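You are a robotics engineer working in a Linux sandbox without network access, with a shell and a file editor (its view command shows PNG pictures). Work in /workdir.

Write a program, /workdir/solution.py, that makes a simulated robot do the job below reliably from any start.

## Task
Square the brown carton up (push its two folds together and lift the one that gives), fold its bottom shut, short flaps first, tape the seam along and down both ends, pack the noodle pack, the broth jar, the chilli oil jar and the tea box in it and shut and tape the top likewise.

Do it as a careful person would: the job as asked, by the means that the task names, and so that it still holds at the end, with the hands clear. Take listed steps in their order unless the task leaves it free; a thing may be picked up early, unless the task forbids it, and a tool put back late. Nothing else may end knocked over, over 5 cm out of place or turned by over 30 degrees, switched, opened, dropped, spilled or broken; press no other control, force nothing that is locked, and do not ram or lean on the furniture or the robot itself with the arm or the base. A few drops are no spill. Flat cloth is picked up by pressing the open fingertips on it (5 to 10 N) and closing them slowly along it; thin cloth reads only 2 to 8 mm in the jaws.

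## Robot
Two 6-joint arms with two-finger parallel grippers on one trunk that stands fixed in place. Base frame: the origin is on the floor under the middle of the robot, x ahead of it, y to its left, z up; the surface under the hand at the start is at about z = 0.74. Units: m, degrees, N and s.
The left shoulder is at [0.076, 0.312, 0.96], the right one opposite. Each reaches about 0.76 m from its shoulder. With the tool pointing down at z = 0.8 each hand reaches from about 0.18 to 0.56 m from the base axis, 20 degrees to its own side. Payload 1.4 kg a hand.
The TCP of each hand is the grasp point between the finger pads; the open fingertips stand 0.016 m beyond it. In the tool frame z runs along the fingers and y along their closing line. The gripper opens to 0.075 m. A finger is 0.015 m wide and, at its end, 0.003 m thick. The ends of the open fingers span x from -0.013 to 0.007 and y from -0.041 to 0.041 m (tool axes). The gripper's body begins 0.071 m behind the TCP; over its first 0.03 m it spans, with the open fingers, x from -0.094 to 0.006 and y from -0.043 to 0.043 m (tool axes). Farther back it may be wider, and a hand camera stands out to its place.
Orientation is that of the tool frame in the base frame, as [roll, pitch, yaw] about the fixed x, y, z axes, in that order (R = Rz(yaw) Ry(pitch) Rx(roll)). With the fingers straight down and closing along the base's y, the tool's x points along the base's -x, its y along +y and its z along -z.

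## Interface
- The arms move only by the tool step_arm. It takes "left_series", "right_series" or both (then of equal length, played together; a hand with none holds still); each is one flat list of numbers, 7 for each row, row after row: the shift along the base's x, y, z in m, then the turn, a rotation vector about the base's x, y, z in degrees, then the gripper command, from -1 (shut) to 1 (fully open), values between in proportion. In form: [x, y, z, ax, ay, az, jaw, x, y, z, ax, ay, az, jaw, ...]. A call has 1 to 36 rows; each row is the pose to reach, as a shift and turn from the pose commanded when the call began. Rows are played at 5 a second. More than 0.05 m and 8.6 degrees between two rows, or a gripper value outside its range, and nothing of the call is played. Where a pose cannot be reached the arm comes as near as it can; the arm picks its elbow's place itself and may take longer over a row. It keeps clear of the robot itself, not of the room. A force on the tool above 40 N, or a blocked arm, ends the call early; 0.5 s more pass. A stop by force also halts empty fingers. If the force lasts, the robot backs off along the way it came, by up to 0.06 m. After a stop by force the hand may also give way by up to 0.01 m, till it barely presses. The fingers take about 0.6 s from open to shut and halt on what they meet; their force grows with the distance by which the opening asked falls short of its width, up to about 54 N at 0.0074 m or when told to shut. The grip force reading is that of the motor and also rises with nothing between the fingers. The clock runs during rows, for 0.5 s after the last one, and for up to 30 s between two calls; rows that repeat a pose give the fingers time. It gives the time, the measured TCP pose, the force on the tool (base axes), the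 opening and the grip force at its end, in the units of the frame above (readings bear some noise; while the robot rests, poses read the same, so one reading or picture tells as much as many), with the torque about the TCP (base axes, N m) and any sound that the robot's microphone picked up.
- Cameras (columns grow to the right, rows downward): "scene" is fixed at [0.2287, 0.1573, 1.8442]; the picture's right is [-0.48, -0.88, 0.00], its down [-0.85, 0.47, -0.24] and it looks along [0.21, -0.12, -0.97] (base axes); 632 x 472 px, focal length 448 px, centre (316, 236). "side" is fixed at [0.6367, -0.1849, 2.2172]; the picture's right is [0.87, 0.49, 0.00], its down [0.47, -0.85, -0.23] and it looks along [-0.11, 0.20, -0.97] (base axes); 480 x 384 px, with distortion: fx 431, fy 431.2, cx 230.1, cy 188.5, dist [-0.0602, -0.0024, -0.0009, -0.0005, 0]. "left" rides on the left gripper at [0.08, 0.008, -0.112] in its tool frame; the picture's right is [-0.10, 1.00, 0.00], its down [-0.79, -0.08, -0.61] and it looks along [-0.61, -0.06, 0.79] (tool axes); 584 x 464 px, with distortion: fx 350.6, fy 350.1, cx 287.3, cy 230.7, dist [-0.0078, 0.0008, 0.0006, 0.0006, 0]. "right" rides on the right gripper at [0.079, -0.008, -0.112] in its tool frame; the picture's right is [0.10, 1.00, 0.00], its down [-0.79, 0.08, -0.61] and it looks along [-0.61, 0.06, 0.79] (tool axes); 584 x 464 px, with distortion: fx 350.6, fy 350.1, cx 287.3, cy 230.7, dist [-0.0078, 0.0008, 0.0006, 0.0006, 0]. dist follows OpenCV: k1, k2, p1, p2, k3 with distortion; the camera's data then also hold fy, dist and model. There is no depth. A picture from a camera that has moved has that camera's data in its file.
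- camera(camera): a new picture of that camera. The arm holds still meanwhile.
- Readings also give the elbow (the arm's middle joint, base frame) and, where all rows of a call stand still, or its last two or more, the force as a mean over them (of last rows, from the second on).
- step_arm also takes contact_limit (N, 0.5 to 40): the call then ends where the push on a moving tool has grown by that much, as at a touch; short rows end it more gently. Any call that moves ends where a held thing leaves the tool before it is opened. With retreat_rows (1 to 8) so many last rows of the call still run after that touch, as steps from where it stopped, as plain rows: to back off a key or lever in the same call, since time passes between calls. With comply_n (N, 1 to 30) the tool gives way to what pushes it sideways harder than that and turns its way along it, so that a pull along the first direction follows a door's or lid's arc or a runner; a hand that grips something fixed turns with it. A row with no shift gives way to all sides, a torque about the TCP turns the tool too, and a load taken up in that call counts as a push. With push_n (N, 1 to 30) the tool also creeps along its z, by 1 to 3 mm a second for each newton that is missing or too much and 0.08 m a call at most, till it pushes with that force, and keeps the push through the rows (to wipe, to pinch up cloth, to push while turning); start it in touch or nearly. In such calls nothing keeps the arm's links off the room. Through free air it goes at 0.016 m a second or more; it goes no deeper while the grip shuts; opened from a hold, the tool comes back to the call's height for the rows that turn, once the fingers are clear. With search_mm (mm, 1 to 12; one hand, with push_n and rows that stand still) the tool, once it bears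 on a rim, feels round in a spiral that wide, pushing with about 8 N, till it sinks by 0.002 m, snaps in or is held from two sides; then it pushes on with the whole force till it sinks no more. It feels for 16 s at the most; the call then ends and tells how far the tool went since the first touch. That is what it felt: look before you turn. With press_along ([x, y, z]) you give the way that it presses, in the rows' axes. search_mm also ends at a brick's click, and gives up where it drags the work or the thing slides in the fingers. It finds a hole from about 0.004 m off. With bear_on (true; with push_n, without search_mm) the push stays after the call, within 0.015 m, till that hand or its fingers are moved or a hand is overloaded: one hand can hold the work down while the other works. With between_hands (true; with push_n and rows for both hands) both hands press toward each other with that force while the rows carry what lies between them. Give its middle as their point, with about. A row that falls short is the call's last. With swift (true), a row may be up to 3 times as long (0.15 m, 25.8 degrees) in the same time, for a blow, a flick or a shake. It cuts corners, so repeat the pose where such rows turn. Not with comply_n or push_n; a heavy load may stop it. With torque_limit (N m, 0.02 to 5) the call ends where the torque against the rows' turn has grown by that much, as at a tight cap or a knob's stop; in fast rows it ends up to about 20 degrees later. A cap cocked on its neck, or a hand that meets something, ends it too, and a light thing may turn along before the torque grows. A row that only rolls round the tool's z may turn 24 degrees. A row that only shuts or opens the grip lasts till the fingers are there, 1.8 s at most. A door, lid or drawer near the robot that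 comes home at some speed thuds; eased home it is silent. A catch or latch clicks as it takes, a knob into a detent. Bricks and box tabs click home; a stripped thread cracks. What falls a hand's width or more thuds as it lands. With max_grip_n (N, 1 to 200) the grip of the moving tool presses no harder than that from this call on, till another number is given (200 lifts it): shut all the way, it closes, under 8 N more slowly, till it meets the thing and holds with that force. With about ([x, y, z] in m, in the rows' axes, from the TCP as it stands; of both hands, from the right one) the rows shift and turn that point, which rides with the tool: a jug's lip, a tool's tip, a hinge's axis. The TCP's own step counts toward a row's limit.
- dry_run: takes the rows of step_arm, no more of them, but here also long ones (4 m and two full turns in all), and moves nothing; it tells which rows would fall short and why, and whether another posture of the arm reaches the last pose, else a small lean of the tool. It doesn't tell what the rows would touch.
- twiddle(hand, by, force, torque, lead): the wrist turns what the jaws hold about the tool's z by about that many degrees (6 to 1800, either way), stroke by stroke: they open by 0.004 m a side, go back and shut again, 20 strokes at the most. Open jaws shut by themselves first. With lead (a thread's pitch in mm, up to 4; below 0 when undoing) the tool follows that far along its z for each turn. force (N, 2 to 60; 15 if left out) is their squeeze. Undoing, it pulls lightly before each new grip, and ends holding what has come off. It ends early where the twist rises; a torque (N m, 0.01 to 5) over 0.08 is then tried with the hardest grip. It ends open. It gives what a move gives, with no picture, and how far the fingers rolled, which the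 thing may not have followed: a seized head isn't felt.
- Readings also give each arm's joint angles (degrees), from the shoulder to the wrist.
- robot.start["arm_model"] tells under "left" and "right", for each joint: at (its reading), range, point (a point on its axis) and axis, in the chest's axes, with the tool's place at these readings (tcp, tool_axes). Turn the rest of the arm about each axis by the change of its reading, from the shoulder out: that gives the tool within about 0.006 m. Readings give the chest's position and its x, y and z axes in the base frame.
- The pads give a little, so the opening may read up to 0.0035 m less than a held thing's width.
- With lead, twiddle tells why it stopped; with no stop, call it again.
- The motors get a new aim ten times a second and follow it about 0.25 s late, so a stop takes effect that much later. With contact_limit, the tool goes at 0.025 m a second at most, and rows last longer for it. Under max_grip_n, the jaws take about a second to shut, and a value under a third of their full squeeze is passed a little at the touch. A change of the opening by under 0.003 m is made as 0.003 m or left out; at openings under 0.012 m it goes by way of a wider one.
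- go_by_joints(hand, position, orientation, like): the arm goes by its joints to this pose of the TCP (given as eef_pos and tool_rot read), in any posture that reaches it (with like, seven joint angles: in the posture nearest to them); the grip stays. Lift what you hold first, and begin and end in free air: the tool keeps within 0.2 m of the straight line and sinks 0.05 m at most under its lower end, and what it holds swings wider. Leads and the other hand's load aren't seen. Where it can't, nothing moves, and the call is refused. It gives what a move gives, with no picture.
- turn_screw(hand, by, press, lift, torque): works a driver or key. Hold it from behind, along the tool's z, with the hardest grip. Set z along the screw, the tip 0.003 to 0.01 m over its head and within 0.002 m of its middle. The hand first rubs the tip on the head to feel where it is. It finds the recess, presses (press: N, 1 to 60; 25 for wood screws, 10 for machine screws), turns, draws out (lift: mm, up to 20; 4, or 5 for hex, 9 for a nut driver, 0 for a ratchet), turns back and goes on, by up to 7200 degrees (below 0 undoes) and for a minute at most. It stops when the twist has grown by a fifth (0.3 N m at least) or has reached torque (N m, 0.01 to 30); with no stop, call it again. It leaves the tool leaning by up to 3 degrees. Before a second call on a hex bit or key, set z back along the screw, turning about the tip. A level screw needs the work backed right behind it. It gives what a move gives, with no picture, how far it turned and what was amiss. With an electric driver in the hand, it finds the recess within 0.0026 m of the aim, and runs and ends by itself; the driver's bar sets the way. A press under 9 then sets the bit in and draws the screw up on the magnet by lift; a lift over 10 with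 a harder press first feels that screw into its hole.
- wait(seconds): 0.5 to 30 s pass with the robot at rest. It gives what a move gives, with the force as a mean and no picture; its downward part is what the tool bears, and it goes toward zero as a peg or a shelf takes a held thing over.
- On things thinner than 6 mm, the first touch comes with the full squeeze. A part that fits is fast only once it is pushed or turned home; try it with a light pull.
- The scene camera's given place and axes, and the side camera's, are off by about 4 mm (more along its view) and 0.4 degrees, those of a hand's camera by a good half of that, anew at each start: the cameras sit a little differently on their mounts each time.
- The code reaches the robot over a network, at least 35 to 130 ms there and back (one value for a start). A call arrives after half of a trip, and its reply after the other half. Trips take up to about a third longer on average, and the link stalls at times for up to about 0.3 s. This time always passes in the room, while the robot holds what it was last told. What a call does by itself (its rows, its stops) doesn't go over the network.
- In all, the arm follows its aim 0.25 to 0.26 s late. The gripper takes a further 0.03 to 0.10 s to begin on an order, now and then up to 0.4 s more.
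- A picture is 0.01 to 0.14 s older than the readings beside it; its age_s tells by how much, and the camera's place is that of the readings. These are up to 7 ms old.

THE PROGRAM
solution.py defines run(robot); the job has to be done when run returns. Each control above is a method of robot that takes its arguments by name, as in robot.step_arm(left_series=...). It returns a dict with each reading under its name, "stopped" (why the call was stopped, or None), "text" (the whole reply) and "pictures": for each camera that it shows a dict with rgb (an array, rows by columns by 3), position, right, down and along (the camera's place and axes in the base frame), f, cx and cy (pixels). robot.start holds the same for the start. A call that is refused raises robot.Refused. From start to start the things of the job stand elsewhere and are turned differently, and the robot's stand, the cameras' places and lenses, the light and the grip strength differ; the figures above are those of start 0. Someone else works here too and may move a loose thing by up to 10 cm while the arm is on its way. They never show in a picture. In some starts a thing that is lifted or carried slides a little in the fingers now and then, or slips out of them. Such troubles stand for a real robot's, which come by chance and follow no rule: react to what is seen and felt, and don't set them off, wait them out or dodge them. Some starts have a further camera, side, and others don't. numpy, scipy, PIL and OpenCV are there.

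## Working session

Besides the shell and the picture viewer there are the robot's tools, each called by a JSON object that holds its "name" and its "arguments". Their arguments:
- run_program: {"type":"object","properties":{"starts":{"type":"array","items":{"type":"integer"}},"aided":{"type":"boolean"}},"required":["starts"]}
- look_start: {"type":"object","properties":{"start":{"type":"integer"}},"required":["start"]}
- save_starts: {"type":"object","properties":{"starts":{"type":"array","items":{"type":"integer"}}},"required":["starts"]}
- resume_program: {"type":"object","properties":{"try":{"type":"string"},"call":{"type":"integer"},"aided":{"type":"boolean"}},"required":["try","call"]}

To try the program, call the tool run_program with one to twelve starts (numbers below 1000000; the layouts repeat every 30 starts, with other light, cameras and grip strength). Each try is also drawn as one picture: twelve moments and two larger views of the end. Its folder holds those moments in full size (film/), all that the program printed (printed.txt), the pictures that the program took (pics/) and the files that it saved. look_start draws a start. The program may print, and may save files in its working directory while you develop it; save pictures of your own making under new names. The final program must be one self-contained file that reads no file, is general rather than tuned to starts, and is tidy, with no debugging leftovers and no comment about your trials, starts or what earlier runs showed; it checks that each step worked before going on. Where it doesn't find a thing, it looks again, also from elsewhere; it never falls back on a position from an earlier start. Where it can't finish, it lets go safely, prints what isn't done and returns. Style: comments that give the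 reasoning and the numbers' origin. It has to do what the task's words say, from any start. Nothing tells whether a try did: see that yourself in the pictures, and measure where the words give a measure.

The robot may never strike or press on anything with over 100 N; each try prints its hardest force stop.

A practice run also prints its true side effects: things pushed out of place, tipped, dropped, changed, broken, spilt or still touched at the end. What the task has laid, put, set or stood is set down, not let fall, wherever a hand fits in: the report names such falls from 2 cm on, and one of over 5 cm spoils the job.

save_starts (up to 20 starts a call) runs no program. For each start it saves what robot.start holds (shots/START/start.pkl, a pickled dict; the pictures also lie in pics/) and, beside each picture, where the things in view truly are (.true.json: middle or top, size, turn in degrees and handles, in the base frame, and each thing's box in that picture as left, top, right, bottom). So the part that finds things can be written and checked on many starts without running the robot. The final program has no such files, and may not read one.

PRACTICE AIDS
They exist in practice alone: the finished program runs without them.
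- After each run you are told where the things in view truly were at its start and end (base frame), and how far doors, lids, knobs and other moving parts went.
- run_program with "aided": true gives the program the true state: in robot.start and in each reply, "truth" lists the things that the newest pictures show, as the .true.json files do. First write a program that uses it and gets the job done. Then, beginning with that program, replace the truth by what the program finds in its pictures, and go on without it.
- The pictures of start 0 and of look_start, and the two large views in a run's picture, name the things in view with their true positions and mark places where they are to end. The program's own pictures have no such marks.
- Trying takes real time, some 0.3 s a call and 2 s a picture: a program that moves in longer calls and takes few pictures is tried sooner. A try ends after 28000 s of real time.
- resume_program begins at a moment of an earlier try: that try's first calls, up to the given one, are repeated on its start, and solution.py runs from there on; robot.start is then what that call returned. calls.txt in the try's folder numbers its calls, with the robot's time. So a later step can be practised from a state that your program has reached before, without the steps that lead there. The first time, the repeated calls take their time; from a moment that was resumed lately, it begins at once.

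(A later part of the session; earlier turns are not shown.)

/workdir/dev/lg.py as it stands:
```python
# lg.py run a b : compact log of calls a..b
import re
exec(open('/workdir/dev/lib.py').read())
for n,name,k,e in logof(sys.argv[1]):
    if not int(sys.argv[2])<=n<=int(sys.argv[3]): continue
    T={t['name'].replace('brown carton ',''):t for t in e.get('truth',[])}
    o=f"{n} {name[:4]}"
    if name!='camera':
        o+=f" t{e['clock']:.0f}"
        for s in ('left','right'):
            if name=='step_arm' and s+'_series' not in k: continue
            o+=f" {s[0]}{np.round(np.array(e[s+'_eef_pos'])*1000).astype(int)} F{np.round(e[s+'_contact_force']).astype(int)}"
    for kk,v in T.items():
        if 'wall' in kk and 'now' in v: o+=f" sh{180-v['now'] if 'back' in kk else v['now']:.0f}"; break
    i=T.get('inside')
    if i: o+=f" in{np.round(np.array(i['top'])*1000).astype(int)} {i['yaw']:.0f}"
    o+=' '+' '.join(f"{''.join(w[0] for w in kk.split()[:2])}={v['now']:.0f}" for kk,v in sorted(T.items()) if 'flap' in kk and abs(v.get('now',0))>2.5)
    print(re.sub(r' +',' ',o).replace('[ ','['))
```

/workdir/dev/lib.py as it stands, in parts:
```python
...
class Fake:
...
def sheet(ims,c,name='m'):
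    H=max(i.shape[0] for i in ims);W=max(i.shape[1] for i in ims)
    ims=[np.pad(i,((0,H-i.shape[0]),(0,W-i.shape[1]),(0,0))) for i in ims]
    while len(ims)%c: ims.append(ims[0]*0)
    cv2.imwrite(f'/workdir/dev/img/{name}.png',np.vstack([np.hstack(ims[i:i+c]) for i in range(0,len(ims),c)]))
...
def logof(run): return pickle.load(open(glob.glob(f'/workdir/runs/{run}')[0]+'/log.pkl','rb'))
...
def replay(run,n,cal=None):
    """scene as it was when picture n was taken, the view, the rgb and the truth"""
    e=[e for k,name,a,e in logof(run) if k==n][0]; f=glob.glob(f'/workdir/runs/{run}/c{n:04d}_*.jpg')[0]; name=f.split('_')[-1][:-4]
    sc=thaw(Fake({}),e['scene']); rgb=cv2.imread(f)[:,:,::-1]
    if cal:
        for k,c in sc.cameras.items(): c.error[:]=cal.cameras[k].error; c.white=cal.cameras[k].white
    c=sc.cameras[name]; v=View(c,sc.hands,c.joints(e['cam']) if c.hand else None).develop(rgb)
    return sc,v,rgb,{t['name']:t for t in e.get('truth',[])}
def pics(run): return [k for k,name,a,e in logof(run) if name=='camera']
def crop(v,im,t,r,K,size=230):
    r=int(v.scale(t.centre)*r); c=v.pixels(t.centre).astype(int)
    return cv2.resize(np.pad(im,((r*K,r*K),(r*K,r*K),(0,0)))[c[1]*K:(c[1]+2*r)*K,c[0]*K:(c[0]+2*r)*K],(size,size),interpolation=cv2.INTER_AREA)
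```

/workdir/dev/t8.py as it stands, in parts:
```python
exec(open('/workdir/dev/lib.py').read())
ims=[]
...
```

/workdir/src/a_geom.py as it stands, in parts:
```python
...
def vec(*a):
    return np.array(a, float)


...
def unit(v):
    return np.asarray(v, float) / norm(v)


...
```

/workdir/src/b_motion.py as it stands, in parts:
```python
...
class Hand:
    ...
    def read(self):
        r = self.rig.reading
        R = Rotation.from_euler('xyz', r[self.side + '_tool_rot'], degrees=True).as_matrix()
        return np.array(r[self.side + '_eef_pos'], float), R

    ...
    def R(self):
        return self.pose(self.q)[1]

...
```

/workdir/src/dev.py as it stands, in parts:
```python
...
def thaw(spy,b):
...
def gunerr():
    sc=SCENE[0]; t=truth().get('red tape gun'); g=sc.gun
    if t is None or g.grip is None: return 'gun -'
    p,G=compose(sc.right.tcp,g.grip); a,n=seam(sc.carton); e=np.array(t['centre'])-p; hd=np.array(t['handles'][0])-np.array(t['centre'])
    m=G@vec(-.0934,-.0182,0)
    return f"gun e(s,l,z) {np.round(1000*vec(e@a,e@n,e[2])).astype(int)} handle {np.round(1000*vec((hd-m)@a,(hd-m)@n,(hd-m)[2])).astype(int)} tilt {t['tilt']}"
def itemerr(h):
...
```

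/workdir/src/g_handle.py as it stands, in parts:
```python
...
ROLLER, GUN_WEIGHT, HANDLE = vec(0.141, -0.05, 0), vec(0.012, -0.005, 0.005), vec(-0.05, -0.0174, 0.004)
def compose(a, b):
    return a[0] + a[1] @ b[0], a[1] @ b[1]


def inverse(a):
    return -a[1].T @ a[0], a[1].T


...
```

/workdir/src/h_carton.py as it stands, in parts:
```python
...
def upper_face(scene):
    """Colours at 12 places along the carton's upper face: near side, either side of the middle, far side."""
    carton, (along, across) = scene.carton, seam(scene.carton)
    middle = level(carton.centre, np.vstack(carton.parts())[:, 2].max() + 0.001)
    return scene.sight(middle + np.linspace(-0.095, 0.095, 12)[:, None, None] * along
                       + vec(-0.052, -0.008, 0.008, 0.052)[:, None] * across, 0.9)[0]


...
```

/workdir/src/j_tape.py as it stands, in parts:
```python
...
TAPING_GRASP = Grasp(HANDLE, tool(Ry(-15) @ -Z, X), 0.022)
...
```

{"name": "run_program", "arguments": {"starts": [0,1,2,3], "aided": true}}

```text
start 0: the program ran to its end; ended at 731 s after 426 calls; force stops 0; side effects: kit noodles is still touched; picture: runs/078_start0/film.png
truly, at the start (base frame, m): brown carton middle [0.494, 0.032, 0.742], turned -79.0 degrees; noodle pack middle [0.526, 0.315, 0.761], turned 98.0 degrees; brown carton inside top [0.455, 0.024, 0.813], turned -79.0 degrees; broth jar middle [0.611, -0.252, 0.773], turned -84.0 degrees; chilli oil jar middle [0.682, -0.185, 0.769], turned -12.0 degrees; tea box middle [0.739, 0.296, 0.77], turned -172.0 degrees; red tape gun middle [0.588, -0.437, 0.769], turned -8.0 degrees; brown carton right bottom flap middle [0.453, -0.16, 0.744], turned to -0.0 degrees (shut 90.0, open 0.0); brown carton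 back bottom flap middle [0.441, -0.121, 0.751], turned to 0.0 degrees (shut 90.0, open 0.0)
truly, at the end (base frame, m): noodle pack middle [0.402, 0.014, 0.955], turned -84.0 degrees; broth jar middle [0.611, -0.252, 0.773], turned -84.0 degrees; chilli oil jar middle [0.293, -0.461, 0.769], turned -142.0 degrees; tea box middle [0.739, 0.296, 0.77], turned -172.0 degrees; brown carton back top flap middle [0.418, 0.007, 0.885], turned to 0.8 degrees (shut 90.0, open 0.0); brown carton back wall middle [0.337, 0.0, 0.885], turned to 88.3 degrees (shut 90.0, open 0.0); brown carton back bottom flap middle [0.292, -0.004, 0.85], turned to 90.6 degrees (shut 90.0, open 0.0); brown carton right top flap middle [0.424, -0.107, 0.814], turned to -0.0 degrees (shut 90.0, open 0.0); brown carton left top flap middle [0.404, 0.115, 0.814], turned to 1.5 degrees (shut 90.0, open 0.0); brown carton right wall middle [0.347, -0.114, 0.814], turned to 91.7 degrees (shut 90.0, open 0.0); brown carton left wall middle [0.327, 0.109, 0.814], turned to 91.7 degrees (shut 90.0, open 0.0); brown carton front bottom flap middle [0.292, -0.009, 0.777], turned to 90.6 degrees (shut 90.0, open 0.0); brown carton front top flap middle [0.418, 0.003, 0.742], turned to 1.1 degrees (shut 90.0, open 0.0); red tape gun middle [0.443, -0.458, 0.769], turned 19.0 degrees
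truly, parts that move: brown carton right bottom flap turns from 90 (shut) to 0 (open) degrees: -0 at the start, -0.1 to 163.8 on the way, 97.5 at the end; brown carton back bottom flap turns from 90 (shut) to 0 (open) degrees: 0 at the start, -19.5 to 91 on the way, 90.6 at the end; brown carton left bottom flap turns from 90 (shut) to 0 (open) degrees: 0 at the start, 0 to 163 on the way, 97.9 at the end; brown carton front bottom flap turns from 90 (shut) to 0 (open) degrees: 0 at the start, -2.7 to 90.7 on the way, 90.6 at the end; brown carton left wall turns from 90 (shut) to 0 (open) degrees: 2 at the start, 2 to 135 on the way, 91.7 at the end; brown carton left top flap turns from 90 (shut) to 0 (open) degrees: 0 at the start, 0 to 1.5 on the way, 1.5 at the end; brown carton front top flap turns from 90 (shut) to 0 (open) degrees: 0 at the start, -0.4 to 5.7 on the way, 1.1 at the end; brown carton back wall turns from 90 (shut) to 0 (open) degrees: 178 at the start, 45 to 178 on the way, 88.3 at the end
  (241) the left forearm leant on something, up to 6 N
survey:47 clear:80 square:115 stood:124 shorts:152 longs:196 taped:260 upright:298 t=731 cpu=29
(426) Stuck('the noodle pack cannot be handled') pack:2478 retrying:1668

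start 1: the program ran to its end; ended at 943 s after 520 calls; force stops 0; side effects: none; picture: runs/078_start1/film.png
truly, at the start (base frame, m): brown carton middle [0.444, 0.194, 0.742], turned 22.0 degrees; noodle pack middle [0.727, 0.392, 0.761], turned 137.0 degrees; brown carton inside top [0.459, 0.157, 0.813], turned 22.0 degrees; broth jar middle [0.602, -0.006, 0.773], turned -91.0 degrees; chilli oil jar middle [0.483, -0.045, 0.769], turned -54.0 degrees; tea box middle [0.422, 0.391, 0.77], turned 138.0 degrees; brown carton left top flap middle [0.378, 0.25, 0.748], turned to 0.0 degrees (shut 90.0, open 0.0); brown carton front top flap middle [0.413, 0.269, 0.742], turned to 0.0 degrees (shut 90.0, open 0.0); brown carton left wall middle [0.407, 0.179, 0.748], turned to 2.0 degrees (shut 90.0, open 0.0); red tape gun middle [0.438, -0.26, 0.769], turned 15.0 degrees; brown carton left bottom flap middle [0.436, 0.107, 0.748], turned to 0.0 degrees (shut 90.0, open 0.0); brown carton front bottom flap middle [0.475, 0.118, 0.742], turned to 0.0 degrees (shut 90.0, open 0.0); brown carton back top flap middle [0.543, 0.322, 0.751], turned to 0.0 degrees (shut 90.0, open 0.0); brown carton back wall middle [0.574, 0.246, 0.751], turned to 178.0 degrees (shut 90.0, open 0.0); brown carton back bottom flap middle [0.604, 0.171, 0.751], turned to 0.0 degrees (shut 90.0, open 0.0); brown carton right bottom flap middle [0.64, 0.19, 0.744], turned to -0.0 degrees (shut 90.0, open 0.0)
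truly, at the end (base frame, m): brown carton middle [0.44, -0.098, 0.856], turned -38.0 degrees; noodle pack middle [0.727, 0.392, 0.761], turned 137.0 degrees; brown carton inside top [0.484, -0.041, 0.896], turned -38.0 degrees; broth jar middle [0.629, -0.433, 0.773], turned -130.0 degrees; chilli oil jar middle [0.593, -0.333, 0.769], turned -75.0 degrees; tea box middle [0.29, 0.436, 0.77], turned -180.0 degrees; red tape gun middle [0.308, -0.401, 0.769], turned -107.0 degrees; brown carton front top flap middle [0.44, -0.098, 0.775], turned to 0.6 degrees (shut 90.0, open 0.0); brown carton front bottom flap middle [0.462, -0.07, 0.902], turned to 90.8 degrees (shut 90.0, open 0.0); brown carton right bottom flap middle [0.543, -0.088, 0.893], turned to 99.2 degrees (shut 90.0, open 0.0); brown carton right wall middle [0.572, -0.109, 0.856], turned to 90.8 degrees (shut 90.0, open 0.0); brown carton right top flap middle [0.571, -0.109, 0.779], turned to -0.1 degrees (shut 90.0, open 0.0); brown carton left bottom flap middle [0.423, 0.007, 0.892], turned to 99.3 degrees (shut 90.0, open 0.0); brown carton left wall middle [0.395, 0.028, 0.856], turned to 90.8 degrees (shut 90.0, open 0.0); brown carton left top flap middle [0.395, 0.028, 0.779], turned to 0.5 degrees (shut 90.0, open 0.0); brown carton back bottom flap middle [0.504, -0.011, 0.902], turned to 90.9 degrees (shut 90.0, open 0.0)
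truly, parts that move: brown carton left top flap turns from 90 (shut) to 0 (open) degrees: 0 at the start, 0 to 0.5 on the way, 0.5 at the end; brown carton front top flap turns from 90 (shut) to 0 (open) degrees: 0 at the start, -0.5 to 5 on the way, 0.6 at the end; brown carton left wall turns from 90 (shut) to 0 (open) degrees: 2 at the start, 2 to 135 on the way, 90.8 at the end; brown carton left bottom flap turns from 90 (shut) to 0 (open) degrees: 0 at the start, 0 to 162.5 on the way, 99.3 at the end; brown carton front bottom flap turns from 90 (shut) to 0 (open) degrees: 0 at the start, 0 to 90.8 on the way, 90.8 at the end; brown carton back top flap turns from 90 (shut) to 0 (open) degrees: 0 at the start, -0.4 to 8.6 on the way, 0.1 at the end; brown carton back wall turns from 90 (shut) to 0 (open) degrees: 178 at the start, 45 to 178 on the way, 89.2 at the end; brown carton back bottom flap turns from 90 (shut) to 0 (open) degrees: 0 at the start, -16.5 to 90.9 on the way, 90.9 at the end
  (291) the left forearm leant on something, up to 10 N
  (292) right hand out of reach, : row 3 (row 3: the arm would meet the other arm; short by 0.004 m and 1.0 degrees)
  (397) the left forearm leant on something, up to 11 N
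  (398) right hand out of reach, : row 9 (row 9: the arm would meet the other arm; short by 0.005 m and 1.0 degrees)
  (469) the left forearm leant on something, up to 14 N
  (470) right hand out of reach, : row 3 (row 3: the arm would meet the other arm; short by 0.005 m and 1.0 degrees)
survey:47 clear:108 square:166 stood:175 shorts:203 longs:243 t=942 cpu=36
(520) Stuck('the tape gun cannot be handled') tape:2369 retrying:1668
slack 294l:-90 400l:-90 472l:-90

start 2: the program ran to its end; ended at 560 s after 289 calls; force stops 0; side effects: none; picture: runs/078_start2/film.png
truly, at the start (base frame, m): noodle pack middle [0.349, 0.302, 0.761], turned -29.0 degrees; brown carton inside top [0.525, 0.132, 0.813], turned -168.0 degrees; broth jar middle [0.391, -0.212, 0.773], turned 45.0 degrees; chilli oil jar middle [0.572, -0.156, 0.769], turned 159.0 degrees; tea box middle [0.475, 0.293, 0.77], turned -59.0 degrees; brown carton right top flap middle [0.372, -0.019, 0.744], turned to -0.0 degrees (shut 90.0, open 0.0); brown carton back top flap middle [0.412, -0.015, 0.751], turned to 0.0 degrees (shut 90.0, open 0.0); brown carton right wall middle [0.356, 0.056, 0.744], turned to 2.0 degrees (shut 90.0, open 0.0); brown carton right bottom flap middle [0.341, 0.132, 0.744], turned to -0.0 degrees (shut 90.0, open 0.0); brown carton back bottom flap middle [0.379, 0.144, 0.751], turned to 0.0 degrees (shut 90.0, open 0.0); brown carton back wall middle [0.396, 0.065, 0.751], turned to 178.0 degrees (shut 90.0, open 0.0); brown carton front top flap middle [0.549, 0.013, 0.742], turned to 0.0 degrees (shut 90.0, open 0.0); brown carton front bottom flap middle [0.516, 0.173, 0.742], turned to 0.0 degrees (shut 90.0, open 0.0); brown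 carton left top flap middle [0.588, 0.025, 0.748], turned to 0.0 degrees (shut 90.0, open 0.0); brown carton left bottom flap middle [0.556, 0.177, 0.748], turned to 0.0 degrees (shut 90.0, open 0.0); brown carton left wall middle [0.572, 0.101, 0.748], turned to 2.0 degrees (shut 90.0, open 0.0)
truly, at the end (base frame, m): brown carton middle [0.452, -0.101, 0.856], turned -30.0 degrees; noodle pack middle [0.292, 0.428, 0.761], turned 100.0 degrees; brown carton inside top [0.488, -0.039, 0.896], turned -30.0 degrees; broth jar middle [0.292, -0.436, 0.773], turned -55.0 degrees; chilli oil jar middle [0.372, -0.438, 0.769], turned 79.0 degrees; tea box middle [0.392, 0.435, 0.77], turned 0.0 degrees; red tape gun middle [0.384, -0.282, 0.769], turned -51.0 degrees; brown carton front top flap middle [0.453, -0.1, 0.775], turned to 1.6 degrees (shut 90.0, open 0.0); brown carton front bottom flap middle [0.47, -0.07, 0.902], turned to 90.7 degrees (shut 90.0, open 0.0); brown carton left bottom flap middle [0.42, 0.001, 0.893], turned to 98.6 degrees (shut 90.0, open 0.0); brown carton left wall middle [0.389, 0.018, 0.856], turned to 91.7 degrees (shut 90.0, open 0.0); brown carton left top flap middle [0.39, 0.017, 0.779], turned to 1.3 degrees (shut 90.0, open 0.0); brown carton right bottom flap middle [0.552, -0.077, 0.893], turned to 98.7 degrees (shut 90.0, open 0.0); brown carton right wall middle [0.583, -0.093, 0.856], turned to 91.7 degrees (shut 90.0, open 0.0); brown carton back bottom flap middle [0.502, -0.005, 0.902], turned to 90.7 degrees (shut 90.0, open 0.0); brown carton back wall middle [0.52, 0.026, 0.856], turned to 88.3 degrees (shut 90.0, open 0.0)
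truly, parts that move: brown carton right top flap turns from 90 (shut) to 0 (open) degrees: -0 at the start, -0.1 to -0 on the way, -0 at the end; brown carton back top flap turns from 90 (shut) to 0 (open) degrees: 0 at the start, -0.3 to 10.3 on the way, 0.3 at the end; brown carton right wall turns from 90 (shut) to 0 (open) degrees: 2 at the start, 2 to 96.1 on the way, 91.7 at the end; brown carton right bottom flap turns from 90 (shut) to 0 (open) degrees: -0 at the start, -0.1 to 162.7 on the way, 98.7 at the end; brown carton back bottom flap turns from 90 (shut) to 0 (open) degrees: 0 at the start, -16.3 to 90.9 on the way, 90.7 at the end; brown carton back wall turns from 90 (shut) to 0 (open) degrees: 178 at the start, 45 to 178 on the way, 88.3 at the end; brown carton front top flap turns from 90 (shut) to 0 (open) degrees: 0 at the start, -0.7 to 4.7 on the way, 1.6 at the end; brown carton front bottom flap turns from 90 (shut) to 0 (open) degrees: 0 at the start, -0.1 to 90.7 on the way, 90.7 at the end
survey:46 clear:97 square:139 stood:147 shorts:177 longs:220 taped:287 t=560 cpu=24
(289) Stuck('there is no room for the tape gun') turn_over:2018 clear_away:1743
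slack 179l:0

start 3: the program ran to its end; ended at 779 s after 381 calls; force stops 0; side effects: none; picture: runs/078_start3/film.png
truly, at the start (base frame, m): brown carton middle [0.527, 0.05, 0.742], turned -95.0 degrees; noodle pack middle [0.467, 0.253, 0.761], turned -17.0 degrees; brown carton inside top [0.488, 0.054, 0.813], turned -95.0 degrees; broth jar middle [0.461, -0.228, 0.773], turned 58.0 degrees; chilli oil jar middle [0.689, -0.001, 0.769], turned 162.0 degrees; tea box middle [0.668, 0.295, 0.77], turned -159.0 degrees; brown carton back bottom flap middle [0.435, -0.083, 0.751], turned to 0.0 degrees (shut 90.0, open 0.0); brown carton back wall middle [0.516, -0.089, 0.751], turned to 178.0 degrees (shut 90.0, open 0.0); brown carton front bottom flap middle [0.446, 0.057, 0.742], turned to 0.0 degrees (shut 90.0, open 0.0); brown carton left bottom flap middle [0.453, 0.097, 0.748], turned to 0.0 degrees (shut 90.0, open 0.0); brown carton back top flap middle [0.597, -0.095, 0.751], turned to 0.0 degrees (shut 90.0, open 0.0); brown carton left wall middle [0.53, 0.09, 0.748], turned to 2.0 degrees (shut 90.0, open 0.0); brown carton front top flap middle [0.608, 0.044, 0.742], turned to 0.0 degrees (shut 90.0, open 0.0); brown carton left top flap middle [0.607, 0.084, 0.748], turned to 0.0 degrees (shut 90.0, open 0.0)
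truly, at the end (base frame, m): brown carton middle [0.453, -0.095, 0.856], turned -38.0 degrees; noodle pack middle [0.3, 0.433, 0.761], turned 100.0 degrees; brown carton inside top [0.497, -0.039, 0.896], turned -38.0 degrees; broth jar middle [0.3, -0.432, 0.773], turned 119.0 degrees; chilli oil jar middle [0.689, -0.001, 0.769], turned 162.0 degrees; tea box middle [0.668, 0.295, 0.77], turned -159.0 degrees; red tape gun middle [0.356, -0.323, 0.769], turned 118.0 degrees; brown carton right wall middle [0.585, -0.108, 0.856], turned to 89.8 degrees (shut 90.0, open 0.0); brown carton front bottom flap middle [0.475, -0.067, 0.902], turned to 91.0 degrees (shut 90.0, open 0.0); brown carton right bottom flap middle [0.558, -0.086, 0.892], turned to 100.6 degrees (shut 90.0, open 0.0); brown carton back bottom flap middle [0.52, -0.011, 0.901], turned to 91.0 degrees (shut 90.0, open 0.0); brown carton left bottom flap middle [0.437, 0.008, 0.892], turned to 100.1 degrees (shut 90.0, open 0.0); brown carton left wall middle [0.409, 0.03, 0.856], turned to 89.8 degrees (shut 90.0, open 0.0); brown carton left top flap middle [0.41, 0.03, 0.779], turned to 0.8 degrees (shut 90.0, open 0.0); brown carton back wall middle [0.542, 0.018, 0.856], turned to 90.2 degrees (shut 90.0, open 0.0); brown carton back top flap middle [0.541, 0.017, 0.775], turned to 1.5 degrees (shut 90.0, open 0.0)
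truly, parts that move: brown carton back bottom flap turns from 90 (shut) to 0 (open) degrees: 0 at the start, -16.1 to 91.1 on the way, 91 at the end; brown carton back wall turns from 90 (shut) to 0 (open) degrees: 178 at the start, 45 to 178 on the way, 90.2 at the end; brown carton front bottom flap turns from 90 (shut) to 0 (open) degrees: 0 at the start, 0 to 91 on the way, 91 at the end; brown carton left bottom flap turns from 90 (shut) to 0 (open) degrees: 0 at the start, 0 to 163.3 on the way, 100.1 at the end; brown carton back top flap turns from 90 (shut) to 0 (open) degrees: 0 at the start, 0 to 6.9 on the way, 1.5 at the end; brown carton left wall turns from 90 (shut) to 0 (open) degrees: 2 at the start, 2 to 135 on the way, 89.8 at the end; brown carton front top flap turns from 90 (shut) to 0 (open) degrees: 0 at the start, -0.3 to 4.6 on the way, 1.3 at the end; brown carton left top flap turns from 90 (shut) to 0 (open) degrees: 0 at the start, 0 to 0.9 on the way, 0.8 at the end
  (284) the left forearm leant on something, up to 6 N
  (285) right hand out of reach, : row 3 (row 3: the arm would meet the other arm; short by 0.005 m and 1.0 degrees)
  (334) the left forearm leant on something, up to 7 N
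  (335) right hand out of reach, : row 3 (row 3: the arm would meet the other arm; short by 0.017 m and 2.0 degrees)
  (366) the left forearm leant on something, up to 15 N
  (367) right hand out of reach, : row 2 (row 2: the arm would meet the other arm; short by 0.019 m and 2.0 degrees)
  (369) right hand out of reach, : row 2 (row 2: the arm would meet the other arm; short by 0.006 m and 1.0 degrees)
survey:46 clear:69 square:97 stood:104 shorts:134 longs:176 t=779 cpu=29
(381) Stuck('the tape gun cannot be handled') tape:2369 retrying:1668
slack 265r:2 267r:2 268r:2 287l:-90 290r:2 293r:2 294r:1 332l:-1 337l:-90 364l:-90 370l:-90
```

```bash
cd /workdir; grep -h -E "radius" runs/078_start*/notes.txt | cut -c1-90; awk '/== taped/,/== upright/' runs/078_start0/notes.txt | cut -c1-150; python3 dev/lg.py 078_start0 274 298 | grep -v came | cut -c1-130
```

```text
radius 137.16412210187215 [  -0.944 -116.259   74.707] [-0.581 -1.12  -0.668] (109) lying 
radius 135.39817313037233 [  -9.239 -108.501   81.282] [ 8.425 -0.074  0.712] (160) lying 
radius 137.49071370690953 [ -12.283 -111.213   81.071] [ 0.466 -0.89  -0.567] (133) lying 
radius 138.05595246301476 [  -3.591 -119.225   69.97 ] [ 0.516 -0.176 -0.427] (92) lying [
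== taped call 260 t=521 cpu=23
(280) bottom up [481, -37, -38, 90, 90, 90, 90, 90, 0, 0, 0, 0] shear 92 in [0.484, -0.04, 0.896] -38.0 fb=91 lb=99 rb=99 sup 0.94 n383 d[1.  1.  0.2 
(289) bottom up [352, 1, -88, 90, 90, 90, 90, 90, 0, 0, 0, 0] shear 92 in [0.354, -0.003, 0.896] -89.0 bb=91 fb=91 lb=99 rb=99 sup 0.94 n337 d[1.  1. 
sight scene 1.0
(297) lying [348, 0, -89, 90, 90, 90, 90, 90, 0, 0, 0, 0] shear 92 in [0.31, -0.004, 0.813] -89.0 bb=91 fb=91 lb=98 sup 0.91 n307 d[1.  1.1 0.2 0. ]
sight scene 1.0
face upright -0.18505672 -0.74825525 0.0
== upright call 298 t=592 cpu=25
274 step t544 r[397 -497 807] F[-6 3 -3] sh92 in[484 -40 896] -38 fb=91 lb=99 rb=99
275 step t545 r[403 -497 807] F[-9 4 -3] sh92 in[484 -40 896] -38 fb=91 lb=99 rb=99
276 step t547 r[401 -494 774] F[0 -2 3] sh92 in[484 -40 896] -38 fb=91 lb=99 rb=99
277 step t549 r[399 -492 772] F[1 -1 1] sh92 in[484 -40 896] -38 fb=91 lb=99 rb=99
278 step t550 r[395 -499 833] F[0 1 -4] sh92 in[484 -40 896] -38 fb=91 lb=99 rb=99
281 step t556 l[436 108 883] F[0 2 4] r[518 -184 877] F[-6 -1 0] sh92 in[484 -40 896] -38 bb=91 fb=91 lb=99 rb=99
282 step t557 l[436 103 881] F[-1 1 3] r[522 -183 879] F[2 -1 0] sh92 in[484 -40 896] -38 bb=91 fb=91 lb=99 rb=99
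283 step t560 l[437 71 882] F[-7 5 0] r[519 -155 874] F[7 -4 -2] sh92 in[486 -43 896] -37 bb=91 fb=91 lb=99 rb=99
284 step t564 l[400 118 875] F[-7 2 -1] r[312 -116 886] F[4 -2 -1] sh92 in[357 -3 896] -85 bb=91 fb=91 lb=99 rb=99
285 step t565 l[402 117 876] F[-3 3 0] r[310 -115 886] F[5 0 -1] sh92 in[356 -3 896] -86 bb=91 fb=91 lb=99 rb=99
286 step t566 l[405 116 878] F[-4 2 0] r[306 -115 885] F[6 0 -2] sh92 in[356 -3 896] -88 bb=91 fb=91 lb=99 rb=99
287 step t568 l[430 142 893] F[-8 0 -1] r[282 -139 904] F[3 2 2] sh92 in[354 -3 896] -89 bb=91 fb=91 lb=99 rb=99
291 step t578 l[353 175 884] F[5 6 -4] r[334 -157 860] F[-4 2 3] sh92 in[354 -3 896] -89 bb=91 fb=91 lb=99 rb=99
292 step t581 l[350 161 840] F[-3 -2 4] r[353 -155 835] F[-3 2 3] sh92 in[354 -3 896] -89 bb=91 fb=91 lb=99 rb=99
293 step t584 l[346 130 839] F[1 5 -6] r[349 -126 834] F[0 -5 -4] sh92 in[360 -3 896] -89 bb=91 fb=91 lb=99 rb=99
294 step t590 l[370 128 816] F[-5 4 4] r[372 -125 810] F[-6 -3 4] sh92 in[310 -3 814] -90 bb=91 fb=91 lb=98 rb=98
295 step t592 l[375 169 825] F[-4 -4 3] r[374 -168 820] F[-5 4 3] sh92 in[310 -4 813] -89 bb=91 fb=91 lb=98 rb=98
```

```bash
cd /workdir; for s in 1 3; do grep -E "taped|cut|^-?[0-9]+,-?[0-9]+,|^gun" runs/078_start$s/notes.txt | sed -E 's/ +/ /g; s/handle \[[^]]*\]//; s/e\(s,l,z\)//; s/bb=.*//' | cut -c1-110 | head -14; done; python3 dev/lg.py 078_start1 286 296 | cut -c1-90
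```

```text
gun  [ 3 5 -5]  tilt 90
-121,-1,-56 F4.6,1.2 gun  [-2 4 -3]  tilt 89 91 in [0.48, -0.035, 0.896] -38.0 
-120,-1,-15 F4.8,2.3 R gun  [-3 4 -2]  tilt 89 91 in [0.48, -0.035, 0.896] -38.0 
-67,2,18 F0.6,-6.6 R R gun  [0 4 1]  tilt 91 91 in [0.48, -0.035, 0.896] -38.0 
93,-7,14 F0.8,-6.4 R R R R gun  [-3 5 3]  tilt 89 91 in [0.48, -0.035, 0.896] -38.0 
93,-7,15 F-0.2,-3.6 gun  [-1 4 3]  tilt 89 91 in [0.48, -0.035, 0.896] -38.0 
taped False 1.0 (306) bottom up [481, -37, -38, 90, 55, 99, 55, 93, 0, 0, 0, 0] shear 91 in [0.48, -0.036, 0.8
gun  [ 3 5 -4]  tilt 90
taped False 1.0 (339) bottom up [481, -37, -38, 90, 55, 99, 55, 93, 0, 0, 0, 0] shear 91 in [0.48, -0.036, 0.8
gun  [ 4 8 -6]  tilt 92
taped False 1.0 (372) bottom up [482, -36, -38, 90, 55, 99, 55, 93, 0, 0, 0, 0] shear 91 in [0.481, -0.035, 0.
gun  [ 4 5 -1]  tilt 90
-124,0,-53 F4.8,0.6 gun  [-2 4 0]  tilt 90 91 in [0.482, -0.039, 0.896] -38.0 
-123,-0,-13 F4.8,2.0 R gun  [-2 4 0]  tilt 90 91 in [0.482, -0.039, 0.896] -38.0 
gun  [ 0 13 -1]  tilt 95
-120,-0,-56 F4.5,1.4 gun  [-6 10 -2]  tilt 95 91 in [0.485, -0.039, 0.896] -37.0 
-119,-1,-12 F4.9,1.9 gun  [-6 10 -2]  tilt 95 91 in [0.485, -0.039, 0.896] -37.0 
taped False 0.4166666666666667 (225) bottom up [484, -40, -36, 90, 54, 96, 55, 95, 0, 0, 0, 0] shear 90 in [0.
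gun  [ 0 12 0]  tilt 95
-120,-1,-57 F4.5,1.5 gun  [-6 9 -1]  tilt 94 90 in [0.486, -0.04, 0.896] -37.0 
-120,-0,-13 F4.9,2.0 gun  [-6 9 -1]  tilt 94 90 in [0.486, -0.04, 0.896] -37.0 
taped False 0.5 (260) bottom up [486, -38, -37, 90, 54, 96, 55, 95, 0, 0, 0, 0] shear 90 in [0.489, -0.038, 0.
gun  [-3 6 5]  tilt 91
-121,-1,-56 F4.6,1.3 gun  [-6 4 4]  tilt 90 90 in [0.488, -0.038, 0.896] -37.0 
-120,-1,-12 F4.9,1.7 R gun  [-6 5 4]  tilt 90 90 in [0.488, -0.038, 0.896] -37.0 
-56,-4,12 F0.3,-6.5 R R gun  [-3 7 7]  tilt 90 90 in [0.489, -0.038, 0.896] -37.0 
95,-6,15 F0.4,-6.7 R R R gun  [0 7 1]  tilt 90 90 in [0.488, -0.038, 0.896] -37.0 
95,-6,17 F-0.5,-3.6 gun  [2 7 1]  tilt 90 90 in [0.488, -0.038, 0.896] -37.0 
286 step t533 l[442 0 913] F[-3 2 17] sh91 in[480 -35 896] -38 bb=91 fb=91 lb=99 rb=99
287 step t536 r[605 -134 1025] F[10 -2 -4] sh91 in[480 -35 896] -38 bb=91 fb=91 lb=99 rb=9
288 step t538 r[604 -133 1065] F[4 -4 -9] sh91 in[480 -35 896] -38 bb=91 fb=91 lb=99 rb=99
289 step t544 r[551 -91 1099] F[7 1 6] sh91 in[480 -35 896] -38 bb=91 fb=91 lb=99 rb=99
290 step t549 l[510 16 908] F[4 0 20] sh91 in[480 -36 896] -38 bb=91 fb=91 lb=99 rb=99
291 step t554 r[295 115 1016] F[-1 -6 3] sh91 in[480 -35 896] -38 bb=91 fb=91 lb=99 rb=99
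292 step t555 r[294 114 1018] F[1 -2 -7] sh91 in[480 -35 896] -38 bb=91 fb=91 lb=99 rb=99
293 go_b t556 l[510 16 908] F[2 -1 18] r[295 114 1017] F[0 1 -1] sh91 in[480 -35 896] -38 
294 step t558 r[274 129 1032] F[-1 -8 -5] sh91 in[480 -35 896] -38 bb=91 fb=91 lb=99 rb=99
295 step t560 l[522 29 953] F[8 -3 0] sh91 in[480 -36 896] -38 bb=91 fb=91 lb=99 rb=99
296 step t563 l[299 390 1034] F[5 -1 3] sh91 in[480 -36 896] -38 bb=91 fb=91 lb=99 rb=99
```

```bash
cd /workdir; cat > dev/gunslip.py <<'E'
# pitch of the gun against the modelled grip, call by call
exec(open('/workdir/dev/lib.py').read())
for run in sys.argv[1:]:
    sc=None; o=''; last=None
    for n,name,k,e in logof(run):
        if name=='camera': sc=thaw(Fake({}),e['scene']); continue
        T={t['name']:t for t in e.get('truth',[])}; g=T.get('red tape gun')
        if not sc or not g or not .016<e['right_width']<.025: last=None; continue
        sc.rig.reading={**sc.rig.reading,**e}; sc.right.load=(4.3,compose(inverse(TAPING_GRASP.pose),(GUN_WEIGHT,np.eye(3)))[0]); p,R=sc.right.tcp
        a=R.T@unit(vec(*g['centre'])-g['handles'][0]); c=R.T@(vec(*g['centre'])-p)
        s=f"{np.degrees(np.arctan2(-a[2],a[0])):.0f}"
        if last is None: o+=f"\n {n} F{e['right_grasp_force']:.0f}:"
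        o+=f" {s}"+(f"({e['clock']-last:.0f}s)" if last and e['clock']-last>4 else ''); last=e['clock']
    print(run,o)
E
python3 dev/gunslip.py 078_start3 078_start1 078_start0 | cut -c1-170; python3 - <<'E'
exec(open('/workdir/dev/lib.py').read())
ims=[]
for run,n in (('078_start0',298),):
    sc,v,rgb,T=replay(run,n); K=3
    im=cv2.resize((255*(rgb[:,:,::-1]/255.)**.7).astype(np.uint8),None,fx=K,fy=K,interpolation=cv2.INTER_CUBIC)
    ims.append(crop(v,im,sc.carton,.2,K,360))
    sc.shoot=lambda *a:v; note=lambda *a:0; print(np.round(upper_face(sc)[...,2].T,2))
for n in [k for k in pics('078_start3') if 195<k<215]: print(n,glob.glob(f'runs/078_start3/c{n:04d}*')[0][-10:],end=' ')
sheet(ims,1)
E
```

```text
078_start3 
 189 F50: -166 -165 -165 -165 -166
 204 F50: -14 -20 -21(5s) -20 -20(4s) -20 -20 -21 -20 -20 -20 -20 -20 -20 -19(6s) -20 -19
 237 F50: -15 -15 -19(7s) -19 -20 -20 -20 -20 -20 -20 -20 -19 -19 -20 -20 -20 -19(6s) -19 -19
 268 F50: -14 -15 -15(7s) -15 -16 -16 -15 -15 -15 -15 -15 -15 -15 -16(6s) -15(5s) -17(5s) -17 -17 -17 -17 -17 -17 -16(7s) -16 -17 -16
 306 F50: -10 -10 -12(6s) -11 -11 -11
 321 F50: -14 -15 -15(8s) -15 -16 -15(4s) -15 -15 -15 -15 -16(6s) -15(5s) -16(5s) -17 -17 -16 -17 -17 -17 -17(8s) -17 -16
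 353 F50: -15 -15 -15(7s) -16 -15 -15(4s) -15 -16 -15 -15 -15(6s) -15(6s) -18(5s) -18 -18 -18 -18 -19 -19 -19 -18(8s) -18 -17 -17
078_start1 
 56 F51: -170 -169 -169 -169 -169 -169
 256 F52: -170 -170 -170(5s) -170 -170 -170 -170
 275 F51: -15 -15 -14(6s) -14 -15 -15 -15 -14 -14 -14 -15 -15 -15(6s) -15(5s) -15(5s) -15 -15 -16 -15 -15 -16 -16(8s) -16 -16 -16
 317 F51: -15 -15 -15(6s) -15 -14(4s) -14 -15 -15 -15 -15 -15 -17 -15(6s) -15 -15 -15
 349 F51: -15 -15 -17(6s) -17 -17 -17 -17 -17 -17 -17 -17 -17 -17 -17(6s) -17 -17 -17
 382 F51: -15 -15 -14(6s) -14 -15 -15 -15 -15 -15 -15 -15 -15(6s) -14(6s) -16(5s) -16 -16 -16 -16 -16 -17 -19(6s) -19 -20 -19
 423 F51: -15 -15 -14(6s) -14 -14 -15(4s) -15 -15 -15 -15 -14 -15 -15 -16 -15(6s) -15
 454 F51: -15 -15 -14(6s) -14 -14 -14 -14 -14 -14 -14 -15 -15(6s) -14(5s) -16(5s) -16 -16 -16 -17 -16 -16 -17(6s) -16 -16 -17
 494 F51: -15 -15 -17(6s) -17 -17 -17(4s) -17 -18 -17 -17 -17 -17(6s) -17 -17 -17 -17 -17(7s) -17 -17 -18
078_start0 
 209 F54: -170 -170 -170 -170
 225 F54: -15 -15 -15(6s) -16 -16 -16 -16(4s) -16 -16 -16 -15 -15 -16(6s) -16(5s) -16(5s) -17(4s) -17 -16 -17 -17 -16 -17 -17 -17 -16(6s) -16 -16 -16 -16
 272 F54: -170 -170 -170(5s) -169 -170
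[[-0.53 -0.68 -0.67 -0.75 -0.86 -0.83 -0.95 -0.9  -0.91 -0.75 -0.69 -0.72]
 [-0.17 -0.14 -0.17 -0.21 -0.23 -0.26 -0.23 -0.22 -0.21 -0.21 -0.21 -0.17]
 [-0.17 -0.17 -0.18 -0.2  -0.2  -0.2  -0.21 -0.23 -0.22 -0.22 -0.2  -0.17]
 [-0.17 -0.16 -0.18 -0.17 -0.2  -0.22 -0.23 -0.25 -0.22 -0.18 -0.2  -0.21]]
196 _scene.jpg 201 _right.jpg 206 _scene.jpg 
```

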